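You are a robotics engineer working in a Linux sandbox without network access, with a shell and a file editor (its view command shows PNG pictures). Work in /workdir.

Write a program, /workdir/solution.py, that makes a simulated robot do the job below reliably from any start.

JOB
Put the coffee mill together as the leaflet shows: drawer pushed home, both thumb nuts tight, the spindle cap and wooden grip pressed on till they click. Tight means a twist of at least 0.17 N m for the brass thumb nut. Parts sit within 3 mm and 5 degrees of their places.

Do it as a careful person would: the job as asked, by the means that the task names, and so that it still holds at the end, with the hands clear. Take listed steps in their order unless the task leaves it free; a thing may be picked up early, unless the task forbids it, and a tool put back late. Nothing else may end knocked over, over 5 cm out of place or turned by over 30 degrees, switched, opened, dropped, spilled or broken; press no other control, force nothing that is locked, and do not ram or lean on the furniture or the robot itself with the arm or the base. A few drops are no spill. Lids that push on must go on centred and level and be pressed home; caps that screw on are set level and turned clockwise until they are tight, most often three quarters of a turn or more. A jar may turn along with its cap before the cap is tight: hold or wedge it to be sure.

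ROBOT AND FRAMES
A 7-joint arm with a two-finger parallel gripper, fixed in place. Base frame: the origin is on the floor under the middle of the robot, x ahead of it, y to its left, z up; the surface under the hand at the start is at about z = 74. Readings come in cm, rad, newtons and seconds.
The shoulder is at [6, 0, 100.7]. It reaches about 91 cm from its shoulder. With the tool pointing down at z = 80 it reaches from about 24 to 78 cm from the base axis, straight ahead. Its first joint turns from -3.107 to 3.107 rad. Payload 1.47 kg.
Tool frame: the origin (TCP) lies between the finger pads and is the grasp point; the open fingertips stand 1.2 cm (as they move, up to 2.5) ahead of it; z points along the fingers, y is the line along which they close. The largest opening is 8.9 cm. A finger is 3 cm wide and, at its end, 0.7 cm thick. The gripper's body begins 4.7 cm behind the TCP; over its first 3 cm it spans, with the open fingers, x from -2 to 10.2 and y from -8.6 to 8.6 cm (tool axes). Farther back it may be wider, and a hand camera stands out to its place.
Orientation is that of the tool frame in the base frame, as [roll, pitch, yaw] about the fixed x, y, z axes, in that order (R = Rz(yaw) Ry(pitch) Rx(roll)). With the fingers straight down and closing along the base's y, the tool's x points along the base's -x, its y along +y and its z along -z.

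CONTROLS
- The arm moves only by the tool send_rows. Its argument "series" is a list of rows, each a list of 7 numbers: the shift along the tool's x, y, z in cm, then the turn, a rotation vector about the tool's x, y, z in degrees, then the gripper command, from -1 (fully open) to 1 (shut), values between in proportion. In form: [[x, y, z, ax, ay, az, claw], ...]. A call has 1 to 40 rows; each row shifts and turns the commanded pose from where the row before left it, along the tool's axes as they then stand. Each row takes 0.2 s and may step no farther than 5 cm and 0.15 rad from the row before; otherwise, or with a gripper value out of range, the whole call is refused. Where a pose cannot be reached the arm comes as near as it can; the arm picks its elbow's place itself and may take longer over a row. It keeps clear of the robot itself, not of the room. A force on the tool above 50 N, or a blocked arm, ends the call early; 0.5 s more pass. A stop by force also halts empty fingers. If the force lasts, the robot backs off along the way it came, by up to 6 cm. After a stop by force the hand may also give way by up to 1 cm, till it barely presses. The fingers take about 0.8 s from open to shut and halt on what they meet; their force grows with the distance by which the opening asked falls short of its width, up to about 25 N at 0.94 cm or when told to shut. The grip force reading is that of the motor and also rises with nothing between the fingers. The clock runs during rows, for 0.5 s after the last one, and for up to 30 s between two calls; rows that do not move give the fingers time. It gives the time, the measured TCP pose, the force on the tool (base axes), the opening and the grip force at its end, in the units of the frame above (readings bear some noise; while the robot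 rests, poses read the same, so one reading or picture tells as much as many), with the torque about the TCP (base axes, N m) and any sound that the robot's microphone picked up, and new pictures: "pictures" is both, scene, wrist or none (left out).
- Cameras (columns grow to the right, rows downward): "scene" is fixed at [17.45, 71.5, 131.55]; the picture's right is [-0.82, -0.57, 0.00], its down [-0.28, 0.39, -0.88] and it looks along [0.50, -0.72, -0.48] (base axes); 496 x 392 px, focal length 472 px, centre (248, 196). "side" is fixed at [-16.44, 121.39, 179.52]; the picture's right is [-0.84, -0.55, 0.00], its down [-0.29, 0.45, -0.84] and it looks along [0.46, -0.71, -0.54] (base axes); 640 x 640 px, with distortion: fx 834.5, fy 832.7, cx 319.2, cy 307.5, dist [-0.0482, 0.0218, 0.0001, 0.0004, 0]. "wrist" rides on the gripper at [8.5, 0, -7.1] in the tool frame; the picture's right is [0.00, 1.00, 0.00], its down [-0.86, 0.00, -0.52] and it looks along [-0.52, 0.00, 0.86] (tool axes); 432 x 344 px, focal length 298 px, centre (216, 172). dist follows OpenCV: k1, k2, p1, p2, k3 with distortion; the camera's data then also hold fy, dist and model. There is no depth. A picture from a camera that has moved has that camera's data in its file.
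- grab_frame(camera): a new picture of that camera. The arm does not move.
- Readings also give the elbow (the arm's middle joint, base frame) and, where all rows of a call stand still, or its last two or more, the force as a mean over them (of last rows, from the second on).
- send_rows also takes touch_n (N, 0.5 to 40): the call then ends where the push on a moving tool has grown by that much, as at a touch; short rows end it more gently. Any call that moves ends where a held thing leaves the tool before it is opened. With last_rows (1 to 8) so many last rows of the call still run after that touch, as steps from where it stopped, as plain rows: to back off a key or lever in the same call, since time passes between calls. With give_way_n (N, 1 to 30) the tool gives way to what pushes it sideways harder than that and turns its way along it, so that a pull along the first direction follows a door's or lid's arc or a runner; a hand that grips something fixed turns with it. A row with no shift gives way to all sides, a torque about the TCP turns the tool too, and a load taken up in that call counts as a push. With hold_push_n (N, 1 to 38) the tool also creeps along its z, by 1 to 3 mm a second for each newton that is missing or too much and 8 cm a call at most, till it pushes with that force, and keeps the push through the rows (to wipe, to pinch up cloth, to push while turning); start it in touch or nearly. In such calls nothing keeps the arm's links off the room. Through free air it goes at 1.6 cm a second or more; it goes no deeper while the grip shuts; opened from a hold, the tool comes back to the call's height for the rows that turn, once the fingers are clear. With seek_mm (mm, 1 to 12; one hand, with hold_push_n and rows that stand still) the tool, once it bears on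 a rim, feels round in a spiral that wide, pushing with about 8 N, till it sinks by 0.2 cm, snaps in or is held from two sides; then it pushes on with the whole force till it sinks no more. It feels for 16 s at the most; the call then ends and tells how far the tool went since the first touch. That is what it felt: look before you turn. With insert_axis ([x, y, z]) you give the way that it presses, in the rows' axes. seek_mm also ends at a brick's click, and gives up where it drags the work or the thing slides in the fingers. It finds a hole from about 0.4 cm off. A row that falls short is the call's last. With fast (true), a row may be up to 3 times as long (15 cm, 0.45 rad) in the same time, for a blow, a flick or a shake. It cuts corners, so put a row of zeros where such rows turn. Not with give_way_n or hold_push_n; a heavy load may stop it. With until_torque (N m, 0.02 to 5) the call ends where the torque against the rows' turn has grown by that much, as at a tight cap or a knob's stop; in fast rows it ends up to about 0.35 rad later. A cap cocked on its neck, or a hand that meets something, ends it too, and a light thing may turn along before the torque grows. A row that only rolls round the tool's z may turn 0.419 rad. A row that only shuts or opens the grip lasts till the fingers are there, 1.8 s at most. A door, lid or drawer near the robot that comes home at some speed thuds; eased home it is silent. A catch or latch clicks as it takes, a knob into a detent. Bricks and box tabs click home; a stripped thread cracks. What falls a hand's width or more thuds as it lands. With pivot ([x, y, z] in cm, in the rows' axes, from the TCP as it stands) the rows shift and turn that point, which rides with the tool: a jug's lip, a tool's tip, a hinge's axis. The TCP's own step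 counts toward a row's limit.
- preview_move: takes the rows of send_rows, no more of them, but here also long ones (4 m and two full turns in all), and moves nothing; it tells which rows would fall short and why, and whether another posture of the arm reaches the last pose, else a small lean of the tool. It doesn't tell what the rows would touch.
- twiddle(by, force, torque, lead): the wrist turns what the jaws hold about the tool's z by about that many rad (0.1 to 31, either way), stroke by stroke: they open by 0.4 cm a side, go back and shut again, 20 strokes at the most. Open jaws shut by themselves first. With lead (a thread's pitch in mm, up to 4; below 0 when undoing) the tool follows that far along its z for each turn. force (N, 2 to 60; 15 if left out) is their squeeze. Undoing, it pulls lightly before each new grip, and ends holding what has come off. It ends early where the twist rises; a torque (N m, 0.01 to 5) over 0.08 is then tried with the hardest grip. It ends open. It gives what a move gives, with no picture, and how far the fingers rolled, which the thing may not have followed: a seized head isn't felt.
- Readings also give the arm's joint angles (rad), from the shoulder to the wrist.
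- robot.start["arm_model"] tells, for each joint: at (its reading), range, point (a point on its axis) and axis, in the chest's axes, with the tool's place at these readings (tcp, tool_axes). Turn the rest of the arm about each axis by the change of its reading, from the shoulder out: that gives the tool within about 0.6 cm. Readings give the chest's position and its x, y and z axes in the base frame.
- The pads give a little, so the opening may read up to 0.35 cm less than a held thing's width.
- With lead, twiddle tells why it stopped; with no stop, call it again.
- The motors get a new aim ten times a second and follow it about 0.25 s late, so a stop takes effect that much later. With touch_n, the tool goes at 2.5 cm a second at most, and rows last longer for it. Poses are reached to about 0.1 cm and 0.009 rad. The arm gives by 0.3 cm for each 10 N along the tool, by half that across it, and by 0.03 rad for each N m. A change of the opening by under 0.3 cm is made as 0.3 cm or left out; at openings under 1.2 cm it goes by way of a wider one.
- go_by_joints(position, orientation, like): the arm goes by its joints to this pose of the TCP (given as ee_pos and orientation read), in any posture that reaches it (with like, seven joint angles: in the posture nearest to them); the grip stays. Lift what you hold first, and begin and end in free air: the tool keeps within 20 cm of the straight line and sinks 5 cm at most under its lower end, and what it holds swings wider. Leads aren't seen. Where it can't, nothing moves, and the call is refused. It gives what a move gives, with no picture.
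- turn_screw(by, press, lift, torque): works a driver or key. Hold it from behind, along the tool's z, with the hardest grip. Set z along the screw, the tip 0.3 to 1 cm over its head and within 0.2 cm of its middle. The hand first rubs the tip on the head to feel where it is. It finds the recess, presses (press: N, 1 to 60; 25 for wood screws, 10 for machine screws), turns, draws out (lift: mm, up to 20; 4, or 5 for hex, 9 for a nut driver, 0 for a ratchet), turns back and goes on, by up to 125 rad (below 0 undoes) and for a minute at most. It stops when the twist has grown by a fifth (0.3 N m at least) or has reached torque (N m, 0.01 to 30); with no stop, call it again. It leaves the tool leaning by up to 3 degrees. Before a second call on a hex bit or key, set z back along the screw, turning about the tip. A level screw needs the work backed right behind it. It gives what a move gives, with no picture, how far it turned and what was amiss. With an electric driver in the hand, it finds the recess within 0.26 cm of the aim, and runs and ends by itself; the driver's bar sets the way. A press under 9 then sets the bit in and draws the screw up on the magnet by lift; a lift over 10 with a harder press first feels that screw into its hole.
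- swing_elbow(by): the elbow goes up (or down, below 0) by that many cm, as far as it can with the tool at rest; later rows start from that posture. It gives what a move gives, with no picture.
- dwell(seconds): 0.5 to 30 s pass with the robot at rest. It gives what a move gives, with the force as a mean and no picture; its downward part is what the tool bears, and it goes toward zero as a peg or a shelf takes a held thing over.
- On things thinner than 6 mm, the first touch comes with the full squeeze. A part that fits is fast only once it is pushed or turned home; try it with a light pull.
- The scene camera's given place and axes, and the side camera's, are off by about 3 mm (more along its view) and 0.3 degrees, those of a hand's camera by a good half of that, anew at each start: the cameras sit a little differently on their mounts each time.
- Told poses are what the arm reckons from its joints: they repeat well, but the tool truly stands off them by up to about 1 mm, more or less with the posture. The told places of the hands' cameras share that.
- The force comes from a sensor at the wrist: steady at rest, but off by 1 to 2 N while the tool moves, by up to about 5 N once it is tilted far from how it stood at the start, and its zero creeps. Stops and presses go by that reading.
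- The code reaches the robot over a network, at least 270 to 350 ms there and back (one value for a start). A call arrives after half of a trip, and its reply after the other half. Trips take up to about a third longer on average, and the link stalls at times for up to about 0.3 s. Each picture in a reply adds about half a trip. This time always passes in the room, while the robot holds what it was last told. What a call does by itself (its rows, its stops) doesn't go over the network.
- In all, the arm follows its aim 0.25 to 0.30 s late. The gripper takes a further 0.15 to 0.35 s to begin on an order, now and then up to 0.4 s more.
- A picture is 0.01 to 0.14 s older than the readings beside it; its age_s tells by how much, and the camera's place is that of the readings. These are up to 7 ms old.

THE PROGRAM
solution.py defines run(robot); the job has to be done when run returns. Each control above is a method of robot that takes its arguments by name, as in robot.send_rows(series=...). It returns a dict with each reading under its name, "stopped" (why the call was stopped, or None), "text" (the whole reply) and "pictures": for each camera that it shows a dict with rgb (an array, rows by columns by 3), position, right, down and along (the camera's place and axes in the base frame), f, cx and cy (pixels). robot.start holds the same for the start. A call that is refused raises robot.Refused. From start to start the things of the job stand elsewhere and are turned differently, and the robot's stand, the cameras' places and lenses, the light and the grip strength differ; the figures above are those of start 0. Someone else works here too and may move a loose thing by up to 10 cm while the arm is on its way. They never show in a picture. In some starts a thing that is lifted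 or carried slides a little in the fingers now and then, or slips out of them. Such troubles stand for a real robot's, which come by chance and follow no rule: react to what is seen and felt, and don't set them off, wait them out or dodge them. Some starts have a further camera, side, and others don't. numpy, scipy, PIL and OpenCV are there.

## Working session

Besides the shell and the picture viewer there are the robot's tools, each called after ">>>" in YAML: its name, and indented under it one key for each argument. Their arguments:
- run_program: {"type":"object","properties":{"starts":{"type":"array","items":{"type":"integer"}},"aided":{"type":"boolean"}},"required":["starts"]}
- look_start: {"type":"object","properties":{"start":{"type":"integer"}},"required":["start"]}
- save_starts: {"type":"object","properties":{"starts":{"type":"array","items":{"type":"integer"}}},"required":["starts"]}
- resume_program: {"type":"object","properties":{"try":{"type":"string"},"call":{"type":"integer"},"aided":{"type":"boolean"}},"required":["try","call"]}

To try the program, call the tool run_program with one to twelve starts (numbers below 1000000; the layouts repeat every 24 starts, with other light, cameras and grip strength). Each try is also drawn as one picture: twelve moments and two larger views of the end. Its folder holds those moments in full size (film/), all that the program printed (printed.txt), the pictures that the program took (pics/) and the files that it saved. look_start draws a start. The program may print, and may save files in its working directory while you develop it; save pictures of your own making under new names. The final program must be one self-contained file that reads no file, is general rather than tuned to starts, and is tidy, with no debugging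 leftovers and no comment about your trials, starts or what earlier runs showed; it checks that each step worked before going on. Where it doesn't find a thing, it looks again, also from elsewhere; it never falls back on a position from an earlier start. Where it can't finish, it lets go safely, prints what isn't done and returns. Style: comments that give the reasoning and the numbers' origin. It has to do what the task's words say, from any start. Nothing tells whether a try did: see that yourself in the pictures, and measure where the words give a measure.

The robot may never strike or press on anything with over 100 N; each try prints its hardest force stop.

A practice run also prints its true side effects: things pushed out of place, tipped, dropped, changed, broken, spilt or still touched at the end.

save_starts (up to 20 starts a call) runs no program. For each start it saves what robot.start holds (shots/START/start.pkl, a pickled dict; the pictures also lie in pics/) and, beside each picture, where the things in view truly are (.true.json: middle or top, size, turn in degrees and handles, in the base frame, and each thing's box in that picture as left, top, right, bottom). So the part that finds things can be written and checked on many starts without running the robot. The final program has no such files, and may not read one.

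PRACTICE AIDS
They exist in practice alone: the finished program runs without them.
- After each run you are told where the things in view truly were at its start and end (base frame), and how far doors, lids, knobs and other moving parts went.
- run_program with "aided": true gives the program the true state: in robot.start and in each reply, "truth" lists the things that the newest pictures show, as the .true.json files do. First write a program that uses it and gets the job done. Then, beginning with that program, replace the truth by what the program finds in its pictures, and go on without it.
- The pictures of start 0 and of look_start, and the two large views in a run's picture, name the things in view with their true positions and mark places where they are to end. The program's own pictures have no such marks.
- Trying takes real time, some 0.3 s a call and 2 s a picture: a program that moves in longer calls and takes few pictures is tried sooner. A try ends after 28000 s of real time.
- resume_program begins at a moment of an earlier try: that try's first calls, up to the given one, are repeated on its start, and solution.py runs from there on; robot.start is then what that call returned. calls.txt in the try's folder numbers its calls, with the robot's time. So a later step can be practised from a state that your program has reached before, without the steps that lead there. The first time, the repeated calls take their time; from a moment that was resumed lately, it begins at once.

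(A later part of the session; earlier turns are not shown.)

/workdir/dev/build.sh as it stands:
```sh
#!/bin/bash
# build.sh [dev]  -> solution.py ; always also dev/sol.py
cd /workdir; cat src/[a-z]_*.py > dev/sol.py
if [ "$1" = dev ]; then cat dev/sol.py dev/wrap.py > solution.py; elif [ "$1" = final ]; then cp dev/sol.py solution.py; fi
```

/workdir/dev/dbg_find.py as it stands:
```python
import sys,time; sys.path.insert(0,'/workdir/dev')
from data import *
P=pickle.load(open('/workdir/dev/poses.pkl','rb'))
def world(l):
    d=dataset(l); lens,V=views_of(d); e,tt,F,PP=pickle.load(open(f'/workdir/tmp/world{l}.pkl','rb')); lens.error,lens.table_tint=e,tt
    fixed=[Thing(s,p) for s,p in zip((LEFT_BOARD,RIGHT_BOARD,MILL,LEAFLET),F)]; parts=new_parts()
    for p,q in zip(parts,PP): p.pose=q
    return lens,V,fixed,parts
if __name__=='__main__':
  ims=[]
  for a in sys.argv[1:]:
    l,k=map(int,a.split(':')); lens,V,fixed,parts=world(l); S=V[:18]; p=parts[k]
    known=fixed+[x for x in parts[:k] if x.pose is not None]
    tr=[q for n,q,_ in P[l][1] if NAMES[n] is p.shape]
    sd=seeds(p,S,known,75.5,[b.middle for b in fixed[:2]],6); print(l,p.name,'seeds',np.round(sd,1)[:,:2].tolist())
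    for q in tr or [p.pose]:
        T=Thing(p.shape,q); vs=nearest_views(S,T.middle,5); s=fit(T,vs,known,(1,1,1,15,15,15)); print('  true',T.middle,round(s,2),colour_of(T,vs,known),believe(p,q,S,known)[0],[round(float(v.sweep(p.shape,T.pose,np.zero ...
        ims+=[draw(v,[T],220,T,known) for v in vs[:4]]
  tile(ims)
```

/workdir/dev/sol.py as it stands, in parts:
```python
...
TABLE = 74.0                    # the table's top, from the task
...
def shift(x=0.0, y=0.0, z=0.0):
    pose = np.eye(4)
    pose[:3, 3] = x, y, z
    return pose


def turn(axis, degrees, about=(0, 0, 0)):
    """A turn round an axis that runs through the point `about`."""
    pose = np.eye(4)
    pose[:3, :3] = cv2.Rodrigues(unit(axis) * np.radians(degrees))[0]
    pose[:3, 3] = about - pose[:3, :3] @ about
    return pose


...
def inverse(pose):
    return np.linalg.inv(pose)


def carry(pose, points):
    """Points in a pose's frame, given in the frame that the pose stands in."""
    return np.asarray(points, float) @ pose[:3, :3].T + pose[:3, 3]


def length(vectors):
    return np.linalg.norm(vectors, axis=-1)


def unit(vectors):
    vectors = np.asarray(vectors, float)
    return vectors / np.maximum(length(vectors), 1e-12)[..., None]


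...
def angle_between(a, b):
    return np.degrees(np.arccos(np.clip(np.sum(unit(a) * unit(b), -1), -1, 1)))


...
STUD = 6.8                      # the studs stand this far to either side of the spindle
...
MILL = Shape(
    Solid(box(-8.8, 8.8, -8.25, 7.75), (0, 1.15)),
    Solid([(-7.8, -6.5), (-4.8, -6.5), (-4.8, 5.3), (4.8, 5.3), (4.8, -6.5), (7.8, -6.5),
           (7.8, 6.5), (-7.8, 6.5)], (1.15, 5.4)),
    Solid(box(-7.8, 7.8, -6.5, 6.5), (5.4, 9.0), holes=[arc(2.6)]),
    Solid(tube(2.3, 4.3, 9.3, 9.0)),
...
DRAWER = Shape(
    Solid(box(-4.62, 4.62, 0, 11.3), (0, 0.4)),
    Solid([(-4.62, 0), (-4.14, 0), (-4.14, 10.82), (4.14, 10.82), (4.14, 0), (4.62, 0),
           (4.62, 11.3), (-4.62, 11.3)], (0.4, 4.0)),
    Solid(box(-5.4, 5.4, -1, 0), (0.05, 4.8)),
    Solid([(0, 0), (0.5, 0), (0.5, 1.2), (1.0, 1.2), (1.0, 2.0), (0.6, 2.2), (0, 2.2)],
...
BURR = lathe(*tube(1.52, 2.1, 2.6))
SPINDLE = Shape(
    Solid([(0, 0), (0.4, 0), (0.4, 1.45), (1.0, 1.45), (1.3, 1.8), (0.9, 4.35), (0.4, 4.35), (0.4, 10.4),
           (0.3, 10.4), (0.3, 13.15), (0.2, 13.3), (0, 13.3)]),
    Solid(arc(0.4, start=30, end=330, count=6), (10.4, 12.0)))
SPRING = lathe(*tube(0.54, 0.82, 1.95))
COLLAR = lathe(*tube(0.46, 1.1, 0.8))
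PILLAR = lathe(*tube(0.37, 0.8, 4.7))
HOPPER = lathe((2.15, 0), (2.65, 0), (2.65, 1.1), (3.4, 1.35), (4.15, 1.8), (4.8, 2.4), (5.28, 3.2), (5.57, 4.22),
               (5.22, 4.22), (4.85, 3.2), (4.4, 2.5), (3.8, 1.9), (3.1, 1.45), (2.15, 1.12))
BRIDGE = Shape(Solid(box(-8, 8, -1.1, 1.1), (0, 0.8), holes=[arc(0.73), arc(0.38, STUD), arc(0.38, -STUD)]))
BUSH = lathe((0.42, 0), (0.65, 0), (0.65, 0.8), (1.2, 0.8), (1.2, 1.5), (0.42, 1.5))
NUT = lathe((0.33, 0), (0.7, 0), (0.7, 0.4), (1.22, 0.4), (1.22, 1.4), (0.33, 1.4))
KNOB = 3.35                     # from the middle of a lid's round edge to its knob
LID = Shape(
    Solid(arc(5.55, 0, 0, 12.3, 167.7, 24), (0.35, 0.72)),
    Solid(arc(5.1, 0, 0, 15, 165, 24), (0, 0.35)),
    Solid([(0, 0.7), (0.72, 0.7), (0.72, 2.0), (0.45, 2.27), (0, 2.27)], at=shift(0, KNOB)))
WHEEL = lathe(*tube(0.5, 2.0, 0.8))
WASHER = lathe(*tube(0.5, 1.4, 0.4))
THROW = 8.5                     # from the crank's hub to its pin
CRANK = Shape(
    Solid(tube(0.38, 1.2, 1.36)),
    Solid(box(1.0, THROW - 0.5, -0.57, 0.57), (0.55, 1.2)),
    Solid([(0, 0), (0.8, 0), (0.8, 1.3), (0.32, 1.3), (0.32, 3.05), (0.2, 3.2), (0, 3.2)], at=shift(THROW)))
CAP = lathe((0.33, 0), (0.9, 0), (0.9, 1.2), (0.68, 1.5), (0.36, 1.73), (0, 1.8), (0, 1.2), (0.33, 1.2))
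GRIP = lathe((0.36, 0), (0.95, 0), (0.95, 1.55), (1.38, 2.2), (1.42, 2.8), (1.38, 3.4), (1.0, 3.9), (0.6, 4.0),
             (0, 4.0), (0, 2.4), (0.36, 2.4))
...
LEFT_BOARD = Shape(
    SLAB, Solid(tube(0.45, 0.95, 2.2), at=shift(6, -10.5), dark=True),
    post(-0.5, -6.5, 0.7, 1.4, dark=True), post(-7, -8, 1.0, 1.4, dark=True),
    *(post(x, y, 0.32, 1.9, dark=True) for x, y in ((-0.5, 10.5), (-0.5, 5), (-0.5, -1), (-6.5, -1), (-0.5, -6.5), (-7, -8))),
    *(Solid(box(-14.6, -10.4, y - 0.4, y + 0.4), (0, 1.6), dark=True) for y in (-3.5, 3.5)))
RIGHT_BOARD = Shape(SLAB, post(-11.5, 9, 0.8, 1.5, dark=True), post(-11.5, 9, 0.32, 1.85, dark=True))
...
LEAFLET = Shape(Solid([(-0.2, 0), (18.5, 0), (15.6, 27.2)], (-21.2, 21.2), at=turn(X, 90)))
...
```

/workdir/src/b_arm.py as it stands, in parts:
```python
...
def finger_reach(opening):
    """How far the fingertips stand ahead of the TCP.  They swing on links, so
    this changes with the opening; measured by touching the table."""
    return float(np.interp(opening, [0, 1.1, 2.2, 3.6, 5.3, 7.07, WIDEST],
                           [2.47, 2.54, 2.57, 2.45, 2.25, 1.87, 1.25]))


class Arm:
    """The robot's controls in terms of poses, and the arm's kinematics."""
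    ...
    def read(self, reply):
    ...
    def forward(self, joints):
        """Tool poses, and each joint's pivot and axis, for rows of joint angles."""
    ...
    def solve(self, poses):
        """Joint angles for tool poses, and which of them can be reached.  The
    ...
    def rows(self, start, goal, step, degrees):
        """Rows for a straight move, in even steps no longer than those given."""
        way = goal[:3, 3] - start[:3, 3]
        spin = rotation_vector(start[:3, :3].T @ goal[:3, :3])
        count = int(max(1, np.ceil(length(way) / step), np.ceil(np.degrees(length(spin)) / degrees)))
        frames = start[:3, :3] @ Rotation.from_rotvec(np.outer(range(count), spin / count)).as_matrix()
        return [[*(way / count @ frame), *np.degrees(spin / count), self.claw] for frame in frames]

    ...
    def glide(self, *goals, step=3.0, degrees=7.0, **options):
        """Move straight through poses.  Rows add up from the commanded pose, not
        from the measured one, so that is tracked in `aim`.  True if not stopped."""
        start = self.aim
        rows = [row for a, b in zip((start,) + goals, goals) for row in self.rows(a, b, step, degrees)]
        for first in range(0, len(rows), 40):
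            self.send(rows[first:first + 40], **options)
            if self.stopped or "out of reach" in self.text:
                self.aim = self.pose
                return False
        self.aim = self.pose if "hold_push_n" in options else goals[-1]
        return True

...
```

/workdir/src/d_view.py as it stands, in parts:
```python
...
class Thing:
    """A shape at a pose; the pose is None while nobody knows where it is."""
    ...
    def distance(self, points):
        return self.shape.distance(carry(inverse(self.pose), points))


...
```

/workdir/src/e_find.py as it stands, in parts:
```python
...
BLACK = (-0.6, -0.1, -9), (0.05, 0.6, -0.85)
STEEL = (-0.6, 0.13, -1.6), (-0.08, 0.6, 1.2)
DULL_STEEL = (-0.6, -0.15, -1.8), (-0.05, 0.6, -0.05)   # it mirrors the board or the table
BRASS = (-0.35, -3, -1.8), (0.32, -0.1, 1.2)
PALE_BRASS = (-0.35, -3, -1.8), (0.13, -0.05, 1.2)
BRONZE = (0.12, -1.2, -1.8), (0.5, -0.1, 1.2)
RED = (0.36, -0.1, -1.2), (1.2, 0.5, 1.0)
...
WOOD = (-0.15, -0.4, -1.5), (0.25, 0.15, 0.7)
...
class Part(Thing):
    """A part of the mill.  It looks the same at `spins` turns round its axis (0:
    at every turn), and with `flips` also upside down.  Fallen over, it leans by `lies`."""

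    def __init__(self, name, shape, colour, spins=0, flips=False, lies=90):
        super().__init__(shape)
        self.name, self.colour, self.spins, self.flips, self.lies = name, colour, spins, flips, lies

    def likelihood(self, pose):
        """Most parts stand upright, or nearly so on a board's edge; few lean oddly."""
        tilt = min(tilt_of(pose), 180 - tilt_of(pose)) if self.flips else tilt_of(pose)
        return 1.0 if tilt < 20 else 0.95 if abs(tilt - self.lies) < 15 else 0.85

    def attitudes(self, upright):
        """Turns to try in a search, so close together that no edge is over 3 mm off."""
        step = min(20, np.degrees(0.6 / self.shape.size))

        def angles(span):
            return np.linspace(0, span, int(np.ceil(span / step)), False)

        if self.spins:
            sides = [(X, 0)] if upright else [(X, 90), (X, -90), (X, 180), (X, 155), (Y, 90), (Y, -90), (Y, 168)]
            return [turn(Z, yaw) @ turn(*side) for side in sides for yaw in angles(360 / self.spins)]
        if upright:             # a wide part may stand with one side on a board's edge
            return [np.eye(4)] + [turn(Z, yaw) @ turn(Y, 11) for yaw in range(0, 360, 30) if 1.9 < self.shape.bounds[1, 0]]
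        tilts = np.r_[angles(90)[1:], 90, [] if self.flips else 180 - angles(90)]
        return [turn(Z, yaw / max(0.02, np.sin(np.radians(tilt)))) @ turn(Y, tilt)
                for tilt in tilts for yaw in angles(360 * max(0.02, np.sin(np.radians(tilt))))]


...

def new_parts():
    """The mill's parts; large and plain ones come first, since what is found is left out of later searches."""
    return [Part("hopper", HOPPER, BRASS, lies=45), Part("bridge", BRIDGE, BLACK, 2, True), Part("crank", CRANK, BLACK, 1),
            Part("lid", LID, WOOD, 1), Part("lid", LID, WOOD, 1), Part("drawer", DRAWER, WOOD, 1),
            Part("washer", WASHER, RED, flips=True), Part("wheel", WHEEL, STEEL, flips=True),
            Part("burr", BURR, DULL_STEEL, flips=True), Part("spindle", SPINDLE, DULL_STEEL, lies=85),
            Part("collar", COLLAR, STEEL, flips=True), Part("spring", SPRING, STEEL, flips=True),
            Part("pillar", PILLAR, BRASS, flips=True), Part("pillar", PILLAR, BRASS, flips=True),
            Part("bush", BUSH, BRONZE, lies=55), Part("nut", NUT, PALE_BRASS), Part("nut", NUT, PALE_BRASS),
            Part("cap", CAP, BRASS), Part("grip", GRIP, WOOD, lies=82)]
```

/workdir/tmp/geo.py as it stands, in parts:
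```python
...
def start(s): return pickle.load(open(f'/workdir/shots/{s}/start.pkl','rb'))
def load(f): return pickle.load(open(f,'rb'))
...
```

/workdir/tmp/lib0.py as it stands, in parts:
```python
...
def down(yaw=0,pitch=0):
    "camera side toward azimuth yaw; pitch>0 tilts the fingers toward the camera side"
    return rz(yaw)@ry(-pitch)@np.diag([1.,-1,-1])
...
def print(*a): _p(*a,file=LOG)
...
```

```bash
cd /workdir; python - <<'E'
s=open('src/e_find.py').read()
i=s.index('\n\ndef new_parts')
s=s[:i]
s=s.replace('''    """A part of the mill.  It looks the same at `spins` turns round its axis (0:
    at every turn), and with `flips` also upside down.  Fallen over, it leans by `lies`."""

    def __init__(self, name, shape, colour, spins=0, flips=False, lies=90):
        super().__init__(shape)
        self.name, self.colour, self.spins, self.flips, self.lies = name, colour, spins, flips, lies
''','''    """A part of the mill, with the places where the fingers can pinch it.  It looks the
    same at `spins` turns round its axis (0: at every turn), and with `flips` also
    upside down.  Fallen over, it leans by `lies` degrees."""

    def __init__(self, name, shape, colour, pinches, spins=0, flips=False, lies=90):
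        super().__init__(shape)
        self.name, self.colour, self.pinches = name, colour, pinches
        self.spins, self.flips, self.lies = spins, flips, lies
        self.worth = 0.0        # the score of the pose
        self.mounted = False

    def alike(self, pose):
        """The poses that can't be told from this one."""
        sides = [np.eye(4)] + self.flips * [turn(Y, 180, self.shape.middle)]
        return np.array([pose @ turn(Z, yaw) @ side for side in sides for yaw in range(0, 360, 360 // (self.spins or 24))])
''')
open('src/e_find.py','w').write(s)
s=open('src/b_arm.py').read()
s=s.replace('''        rows = [row for a, b in zip((start,) + goals, goals) for row in self.rows(a, b, step, degrees)]
''','''        rows = [row for leg in zip((start,) + goals, goals, np.broadcast_to(step, len(goals)))
                for row in self.rows(*leg, degrees)]
''')
s=s.replace('''        """Move straight through poses.  Rows add up from the commanded pose, not
        from the measured one, so that is tracked in `aim`.  True if not stopped."""''','''        """Move straight through poses, with one step length for all or one for each.  Rows add up
        from the commanded pose, not the measured one, so that is tracked in `aim`.  True if not stopped."""''')
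open('src/b_arm.py','w').write(s)
E
cat > src/f_plan.py <<'E'


# ---------------------------------------------------------------- keeping clear

WALL = 98.0                     # the wall behind the table, less a centimetre
ROOMY = 3.0                     # gaps are not measured beyond this


@lru_cache(maxsize=64)
def hand_balls(opening):
    """Balls (x, y, z, radius) that fill the hand, in the tool's frame; the sizes are
    the task's, and for the links and the camera's bracket those seen in pictures."""
    tip, half, balls = finger_reach(opening), opening / 2, []
    for side in (1, -1):
        balls += [(x, side * (half + y), tip - 0.1, 0.1) for x in (-1.4, 0, 1.4) for y in (0.1, 0.6)]
        balls += [(x, side * (half + r), tip - back, r) for back, r in ((0.35, 0.35), (1, 0.38), (1.7, 0.42), (2.5, 0.48), (3.3, 0.55))
                  for x in np.linspace(r - 1.5, 1.5 - r, 4)]
        balls += [(x, side * (half + out), tip - back, r) for back, out, r in ((4.6, 1.15, 1.15), (6.1, 1.9, 1.3), (7.7, 2.9, 1.4))
                  for x in (-0.4, 0.4)]
    balls += [(x, y, -5.6, 1.0) for x in (-1.4, 0, 1.4) for y in np.linspace(-4.2, 4.2, 7)]
    balls += [(0, y, -8.3, 2.9) for y in (-2.4, 0, 2.4)] + [(0, 0, z, 4.2) for z in (-13, -18, -23)]
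    balls += [(-4.7, y, -10.2, 2.0) for y in (-1.2, 1.2)] + [(9, 0, -7, 2.1), (6.8, 0, -8.8, 1.6), (4.5, 0, -10.5, 1.6)]
    return np.array(balls)


def posed(poses, balls):
    """Balls carried by each of many poses."""
    centres = balls[:, :3] @ np.swapaxes(poses[..., :3, :3], -1, -2) + poses[..., None, :3, 3]
    return np.concatenate([centres, np.broadcast_to(balls[:, 3:], (*centres.shape[:-1], 1))], -1)


def dots(points):
    return np.c_[points, np.zeros(len(points))]


def forearm_balls(pivots):
    """Balls round the forearm and the wrist, for rows of the joints' pivots."""
    shares = np.linspace(0.2, 1, 5)[:, None]
    centres = pivots[:, None, 3] * (1 - shares) + pivots[:, None, 5] * shares
    return np.concatenate([centres, np.full((*centres.shape[:-1], 1), 6.5)], -1)


def clearance(balls, things, room=True):
    """The smallest gap between each row of balls and the things, the table and the wall."""
    flat = balls.reshape(-1, 4)
    centres, radii = flat[:, :3], flat[:, 3]
    gaps = np.minimum(centres[:, 2] - TABLE, WALL - centres[:, 0]) - radii if room else np.full(len(flat), ROOMY)
    low, high = centres.min(0) - radii.max() - ROOMY, centres.max(0) + radii.max() + ROOMY
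    for thing in things:
        middle = thing.middle
        if length(middle - np.clip(middle, low, high)) > thing.shape.radius:
            continue
        local = carry(inverse(thing.pose), centres)
        near = np.nonzero(np.maximum(thing.shape.bounds[0] - local, local - thing.shape.bounds[1]).max(1) < radii + ROOMY)[0]
        for solid in thing.shape.solids if len(near) else ():
            own = carry(solid.back, local[near])
            close = np.maximum(solid.bounds[0] - own, own - solid.bounds[1]).max(1) < radii[near] + np.minimum(gaps[near], ROOMY)
            gaps[near[close]] = np.minimum(gaps[near[close]], solid.distance(own[close]) - radii[near[close]])
    return np.minimum(gaps.reshape(balls.shape[:-1]).min(-1), ROOMY)


def raised(poses, vector):
    return shift(*vector) @ poses


def backed(poses, distance):
    return poses @ shift(z=-distance)


# ---------------------------------------------------------------- grasps

class Pinch:
    """A line on a part that can lie between the pads, which then close along `across` to `width`."""

    def __init__(self, width, foot, top, across=Y, cost=0.0):
        self.width, self.across, self.cost = width, unit(across), cost
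        self.foot, self.top = (end * Z if np.isscalar(end) else np.array(end, float) for end in (foot, top))


class Grasp:
    """The tool's pose in a part's frame, and the fingers' opening on it and beside it."""

    def __init__(self, tool, width, opening, cost=0.0):
        self.tool, self.width, self.opening, self.cost = tool, width, opening, cost


HOVER = 6.0                     # the fingers come in and go out straight over this distance
WAY_IN = (0, 0.8, 2, 3.6, HOVER)


@lru_cache(maxsize=None)
def grasps_of(part):
    """The ways to lay the pads on a part's pinches: from all round, more or less deep,
    in the pads' middle or off it.  The more of the line they cover, the surer they hold."""
    grasps = []
    for pinch in part.pinches:
        span, along = length(pinch.top - pinch.foot), unit(pinch.top - pinch.foot)
        line, reach = np.linspace(pinch.foot, pinch.top, 21), finger_reach(pinch.width)
        frame = shift(*line[10])
        frame[:3, :3] = np.transpose([np.cross(along, pinch.across), pinch.across, -along])
        depths = np.arange(min(0.35, span / 2) - span / 2, span / 2 + 1.5, 0.15 + span / 12)
        for pitch, depth, aside in itertools.product(range(-180, 180, 15), depths, (0, -0.8, 0.8)):
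            tool = frame @ turn(Y, pitch) @ shift(aside, 0, depth - reach)
            x, _, z = carry(inverse(tool), line).T
            inside = np.minimum(1.45 - np.abs(x), np.minimum(reach - z, z - reach + 3.8))
            covered = span * np.mean(inside > 0.02)
            if covered > min(0.45, 0.75 * span) and inside.max() > 0.3:
                cost = pinch.cost + 3 * (1 - min(covered / min(span, 2.6), 1)) + 2 * max(0, 1 - inside.max()) + 0.5 * abs(aside)
                grasps += [Grasp(tool, pinch.width, pinch.width + 1.5, cost), Grasp(tool, pinch.width, pinch.width + 0.8, cost + 1.5)]
    alone = [Thing(part.shape, np.eye(4))]
    return [grasp for opening in {grasp.opening for grasp in grasps}
            for group in [[grasp for grasp in grasps if grasp.opening == opening]]
            for grasp, gap in zip(group, clearance(posed(np.array(
                [[backed(grasp.tool, way) for way in WAY_IN] for grasp in group]), hand_balls(opening)), alone, False).min(1))
            if gap > 0.22]


class Planner:
    """Chooses how the hand takes and sets down a part, and its way between poses, among known things."""

    def __init__(self, arm, things):
        self.arm, self.things = arm, things

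    def awkwardness(self, tools):
        """A cost for hand poses: leaning is bad, and so is a wrist turned far from its middle."""
        lean = angle_between(tools[..., :3, 2], -Z)
        outward = (tools[..., :3, 3] - self.arm.shoulder) * [1, 1, 0]
        level = (tools[..., :3, 0] + tools[..., :3, 2] * tools[..., 2:3, 0]) * [1, 1, 0]
        return np.where(lean < 95, (lean / 22) ** 2 + (angle_between(level, outward) / 130) ** 2, np.inf)

    def cost_of(self, sweeps, cost):
        """Add to the cost of candidates what their reach and their gaps are worth.  A sweep is an
        opening, and for each candidate the poses that the hand passes with it."""
        cost = cost.copy()
        gaps = np.full(len(cost), ROOMY)
        for opening, poses in sweeps:
            left = np.nonzero(np.isfinite(cost) & (gaps > 0.06))[0]
            if len(left):
                gaps[left] = np.minimum(gaps[left], clearance(posed(poses[left], hand_balls(opening)), self.things).min(1))
        cost[gaps <= 0.06] = np.inf
        left = np.nonzero(np.isfinite(cost))[0]
        if len(left):
            ends = np.concatenate([poses[left][:, [0, -1]] for _, poses in sweeps], 1)
            joints, reached = self.arm.solve(ends)
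            reached &= clearance(forearm_balls(self.arm.forward(joints)[1]), self.things) > 1
            joints = joints.reshape(len(left), -1, 7)
            # Straight rows would flip the wrist where its middle joint passes through zero.
            smooth = (np.ptp(joints, axis=1).max(1) < 1.0) & (np.abs(joints[..., 5]).min(1) > 0.22)
            stretched = np.maximum(0, 0.9 - joints[..., 3].min(1)) + np.maximum(0, np.abs(joints[..., 6]).max(1) - 2.7)
            cost[left] += np.where(reached.reshape(len(left), -1).all(1) & smooth, 6 * stretched, np.inf)
        return cost + 0.35 / np.maximum(gaps, 0.06)

    def taking(self, grasp, tools, lift):
        return self.cost_of([(grasp.opening, np.stack([backed(tools, way) for way in WAY_IN], 1)),
                             (grasp.width, np.stack([raised(tools, share * lift) for share in (0, 0.5, 1)], 1))],
                            self.awkwardness(tools))

    def putting(self, grasp, tools, entry):
        return self.cost_of([(grasp.opening, np.stack([backed(tools, way) for way in WAY_IN], 1)),
                             (grasp.width, np.stack([raised(tools, share * entry) for share in (0, 0.15, 0.4, 0.7, 1)], 1))],
                            1.5 * self.awkwardness(tools))

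    def carrying(self, part, lift, goals, entry, extra=0.0):
        """The cheapest grasp that takes a part and brings it to one of the goals: the grasp,
        the part's pose as the grasp takes it, and the goal.  None if there is none."""
        starts, grasps = part.alike(part.pose), grasps_of(part)
        tools = np.array([grasp.tool for grasp in grasps])[:, None]
        taking = self.awkwardness(starts @ tools)
        for number, grasp in enumerate(grasps):
            taking[number, posed(starts @ grasp.tool, hand_balls(grasp.width)[[0, 4]])[..., 2].min(1) < TABLE + 0.16] = np.inf
        bounds = [grasp.cost for grasp in grasps] + taking.min(1) + (1.5 * self.awkwardness(goals @ tools) + extra).min(1)
        best, choice = np.inf, None
        for number in np.argsort(bounds):
            if bounds[number] + 0.6 >= best:
                break
            grasp = grasps[number]
            take = self.taking(grasp, starts @ grasp.tool, lift)
            if bounds[number] - taking[number].min() + take.min() < best:
                put = self.putting(grasp, goals @ grasp.tool, entry) + extra
                if grasp.cost + take.min() + put.min() < best:
                    best, choice = grasp.cost + take.min() + put.min(), (grasp, starts[take.argmin()], goals[put.argmin()])
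        self.cost = best  #D
        return choice

    def gaps_along(self, joints, balls):
        tools, pivots, _ = self.arm.forward(joints)
        return tools, np.minimum(clearance(posed(tools, balls), self.things), clearance(forearm_balls(pivots), self.things))

    def route(self, goal, balls):
        """Joint angles to go through to a pose, straight in the joints from one to the next:
        directly, or over poses above the start and the end.  None if there is no such way."""
        heights = (3, 7, 12, 18, 25)
        ends = []
        for pose, joints in ((self.arm.pose, self.arm.joints), (goal, self.arm.solve(goal)[0][0])):
            inward = unit((self.arm.shoulder - pose[:3, 3]) * [1, 1, 0])
            solved, reached = self.arm.solve([raised(pose, height * (Z + pull * inward)) for height in heights for pull in (0, 0.5, 1.2)])
            ends.append([(0, joints)] + [(height + 2, options[able.argmax()]) for height, options, able
                                         in zip(heights, solved.reshape(-1, 3, 7), reached.reshape(-1, 3)) if able.any()])
        rims, rim_gaps = self.gaps_along([end[0][1] for end in ends], balls)

        @lru_cache(maxsize=None)
        def free(*pair):
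            a, b = (ends[side][number][1] for side, number in pair)
            tools, gaps = self.gaps_along(np.linspace(a, b, 2 + int(np.abs(b - a) @ (45, 45, 20, 35, 15, 20, 7))), balls)
            # The arm cuts corners, so a way keeps 2 cm clear, except near an end that is itself tighter.
            need = np.min([min(gap, 0.7 * gap) - 0.05 + 0.2 * length(tools[:, :3, 3] - rim[:3, 3]) for rim, gap in zip(rims, rim_gaps)], 0)
            return (gaps > np.minimum(need, 2.0)).all()

        for i, j in sorted(itertools.product(*(range(len(end)) for end in ends)), key=lambda pair: ends[0][pair[0]][0] + ends[1][pair[1]][0]):
            if free((0, 0), (0, i)) and free((1, j), (1, 0)) and free((0, i), (1, j)):
                return [ends[0][i][1]] * (i > 0) + [ends[1][j][1]] * (j > 0) + [ends[1][0][1]]
        return None
E
cat > src/g_parts.py <<'E'


# ---------------------------------------------------------------- the parts and their seats

def both_ways(width, foot, top, across, cost=0.0):
    return [Pinch(width, foot, top, side * np.array(across), cost) for side in (1, -1)]


def new_parts():
    """The mill's parts.  Large and plain ones come first, since what is found is left out of later
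    searches.  The widths are what the fingers read on them; a pinch far from the weight costs more."""
    rim = both_ways(0.66, (4.95, 0, 2.95), (5.38, 0, 4.2), (1.25, 0, -0.43))
    bar = [pinch for x in (0, -2, 2, -3.6, 3.6) for pinch in both_ways(2.2, (x, 0, 0), (x, 0, 0.8), Y, 0.5 * abs(x))]
    hub = both_ways(2.4, 0.05, 1.3, Y) + both_ways(1.14, (3.3, 0, 0.55), (3.3, 0, 1.2), Y, 3)
    knob = [Pinch(1.41, (0, KNOB, 0.9), (0, KNOB, 2.05), turn(Z, yaw)[:3, 0]) for yaw in range(0, 360, 45)]
    walls = [pinch for x in (0, -2.6, 2.6) for pinch in both_ways(0.99, (x, -0.5, 3.0), (x, -0.5, 4.8), Y, 0.4 * abs(x))]
    walls += [pinch for x in (-4.38, 4.38) for y in (2.0, 5.5, 9) for pinch in both_ways(0.48, (x, y, 2), (x, y, 4), X, 3)]
    walls += both_ways(0.48, (0, 11.06, 2), (0, 11.06, 4), Y, 3)
    return [Part("hopper", HOPPER, BRASS, rim, lies=45),
            Part("bridge", BRIDGE, BLACK, bar, spins=2, flips=True),
            Part("crank", CRANK, BLACK, hub, spins=1),
            *(Part("lid", LID, WOOD, knob, spins=1) for _ in range(2)),
            Part("drawer", DRAWER, WOOD, walls, spins=1),
            Part("washer", WASHER, RED, [Pinch(2.8, 0, 0.4)], flips=True),
            Part("wheel", WHEEL, STEEL, [Pinch(4.0, 0, 0.8)], flips=True),
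            Part("burr", BURR, DULL_STEEL, [Pinch(4.2, 0.05, 2.55)], flips=True),
            Part("spindle", SPINDLE, DULL_STEEL, [Pinch(0.8, 4.8, 10.4)], lies=85),
            Part("collar", COLLAR, STEEL, [Pinch(2.2, 0, 0.8)], flips=True),
            Part("spring", SPRING, STEEL, [Pinch(1.6, 0, 1.95)], flips=True),
            *(Part("pillar", PILLAR, BRASS, [Pinch(1.6, 0, 4.7)], flips=True) for _ in range(2)),
            Part("bush", BUSH, BRONZE, [Pinch(2.4, 0.8, 1.5)], lies=55),
            *(Part("nut", NUT, PALE_BRASS, [Pinch(2.4, 0.4, 1.4)]) for _ in range(2)),
            Part("cap", CAP, BRASS, [Pinch(1.76, 0, 1.2)]),
            Part("grip", GRIP, WOOD, [Pinch(2.76, 2.2, 3.4)], lies=82)]


TIP, STUD_TOP = 19.3, 15.9      # heights in the mill of the spindle's and the studs' ends


class Step:
    """A step of the leaflet: a part, its seat in the mill's frame, and the heights
    in the mill at which its foot has to find an opening on its way down."""

    def __init__(self, name, seat, *gates):
        self.name, self.seat, self.gates = name, seat, gates


STEPS = [Step("drawer", shift(0, -6.5, 1.15)),
         Step("burr", shift(z=7.8), 9.3),
         Step("spindle", shift(z=6.0), 10.4, 7.6),
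         Step("spring", shift(z=10.4), TIP),
         Step("collar", shift(z=12.35), TIP),
         *(Step("pillar", shift(x, 0, 9.0), STUD_TOP) for x in (-STUD, STUD)),
         Step("hopper", shift(z=9.35), TIP, 10.4),
         Step("bridge", shift(z=13.7), TIP, STUD_TOP),
         Step("bush", shift(z=13.7), TIP, 14.5),
         *(Step("nut", shift(x, 0, 14.5), STUD_TOP) for x in (-STUD, STUD)),
         *(Step("lid", shift(z=13.25) @ turn(Z, yaw), 15.2, 13.6) for yaw in (0, 180)),
         Step("wheel", shift(z=15.25), TIP),
         Step("washer", shift(z=16.05), TIP),
         Step("crank", shift(z=16.45), TIP, 18.0),
         Step("cap", shift(z=18.15), TIP),
         Step("grip", shift(THROW, 0, 17.75), 19.65)]
E
cd dev; bash build.sh; cat > t_plan.py <<'E'
import sys,time; sys.path.insert(0,'/workdir/dev')
from dbg_find import *
import geo
class R: start=geo.start(0)
arm=Arm(R)
def describe(tool):
    return f"lean{angle_between(tool[:3,2],-Z):.0f} j7={np.degrees(arm.solve(tool)[0][0,6]):.0f}"
for l in map(int,sys.argv[1:]):
    d=pickle.load(open(f'/workdir/tmp/world{l}.pkl','rb')); fixed=[Thing(s,p) for s,p in zip((LEFT_BOARD,RIGHT_BOARD,MILL,LEAFLET),d[2])]
    if 'parts' not in globals(): parts=new_parts()
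    for p,q in zip(parts,d[3]): p.pose=q; p.mounted=False
    mill=fixed[2]; mill.pose=shift(56,(fixed[0].pose[1,3]+fixed[1].pose[1,3])/2,74)@turn(Z,-90); out=[]; T0=time.time()
    for st in STEPS:
        p=[p for p in parts if p.name==st.name and not p.mounted][0]; t=time.time()
        P=Planner(arm,fixed+[x for x in parts if x is not p])
        goal=mill.pose@st.seat; entry=(st.gates[0]-st.seat[2,3]+1.2)*Z if st.gates else mill.pose[:3,1]*-8.5
        if st.name=='drawer': goal=goal@shift(0,-4.5,0)
        if st.name=='nut': goal=goal@shift(z=.8)
        c=P.carrying(p,3*Z,p.alike(goal),entry)
        if c is None: out.append(f'!!{st.name} {time.time()-t:.1f}s')
        elif len(sys.argv)<4 or P.cost>9 or time.time()-t>3:
            g,a,b=c; out.append(f'{st.name} c{P.cost:.1f} g{g.cost:.1f} o{g.opening-g.width:.1f} tipz{carry(g.tool,[0,0,finger_reach(g.width)])} {describe(a@g.tool)} > {describe(b@g.tool)} {time.time()-t:.1f}s')
        p.pose=mill.pose@st.seat; p.mounted=True
    print(l,f'{time.time()-T0:.0f}s',('\n   ' if len(sys.argv)<4 else ' | ').join(out),flush=True)
E
export OMP_NUM_THREADS=1 OPENBLAS_NUM_THREADS=1; python t_plan.py 13
```

```text
13 122s !!drawer 46.5s
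   burr c4.0 g2.7 o1.5 tipz[-0.    0.    0.76] lean1 j7=2 > lean0 j7=-7 6.3s
   spindle c0.2 g0.0 o1.5 tipz[0.   0.   7.58] lean0 j7=4 > lean0 j7=-7 0.3s
   spring c6.0 g3.5 o1.5 tipz[0.85 0.   1.07] lean14 j7=55 > lean15 j7=-11 8.1s
   collar c3.0 g0.6 o1.5 tipz[0.   0.   0.02] lean1 j7=-27 > lean0 j7=-7 4.4s
   pillar c1.2 g0.0 o1.5 tipz[0.   0.   3.06] lean1 j7=0 > lean0 j7=1 0.6s
   pillar c2.3 g0.0 o1.5 tipz[0.18 0.   3.03] lean15 j7=-3 > lean15 j7=-22 4.7s
   hopper c2.3 g0.0 o1.5 tipz[4.93 0.   2.89] lean19 j7=-2 > lean19 j7=53 0.7s
   bridge c2.5 g0.0 o1.5 tipz[ 0.   0.  -0.2] lean2 j7=-64 > lean0 j7=83 2.3s
   bush c4.5 g1.6 o1.5 tipz[0.   0.   0.94] lean2 j7=10 > lean0 j7=83 3.4s
   nut c2.5 g1.1 o1.5 tipz[0.   0.   0.58] lean6 j7=-23 > lean0 j7=1 0.5s
   nut c1.9 g0.0 o1.5 tipz[0.   0.   0.35] lean1 j7=18 > lean0 j7=0 0.4s
   lid c1.2 g0.3 o1.5 tipz[0.   3.35 0.96] lean2 j7=-24 > lean0 j7=-7 2.7s
   lid c4.9 g1.7 o1.5 tipz[0.   4.19 1.42] lean16 j7=152 > lean15 j7=-6 3.4s
   wheel c1.8 g0.6 o1.5 tipz[0.   0.   0.02] lean2 j7=1 > lean0 j7=-7 1.4s
   !!washer 28.6s
   crank c3.8 g1.3 o1.5 tipz[0.   0.   0.44] lean1 j7=67 > lean0 j7=83 1.2s
   cap c3.0 g1.3 o1.5 tipz[0.   0.   0.35] lean1 j7=10 > lean0 j7=-7 0.5s
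   grip c16.8 g1.3 o1.5 tipz[-0.03  0.    1.86] lean28 j7=-32 > lean60 j7=-128 5.9s
```

```bash
cd /workdir; ls; ls src dev; wc -l src/*; cat dev/build.sh
```

```text
dev
pics
runs
shots
solution.py
src
start0
tmp
dev:
build.sh
collect.py
data.py
dbg_find.py
poses.pkl
sol.py
t_find.py
t_plan.py
tomo.py
tomo2.py

src:
a_base.py
b_arm.py
c_shapes.py
d_view.py
e_find.py
f_plan.py
g_parts.py
   90 src/a_base.py
  125 src/b_arm.py
  244 src/c_shapes.py
  296 src/d_view.py
  283 src/e_find.py
  212 src/f_plan.py
   63 src/g_parts.py
 1313 total
#!/bin/bash
# build.sh [dev]  -> solution.py ; always also dev/sol.py
cd /workdir; cat src/[a-z]_*.py > dev/sol.py
if [ "$1" = dev ]; then cat dev/sol.py dev/wrap.py > solution.py; elif [ "$1" = final ]; then cp dev/sol.py solution.py; fi
```

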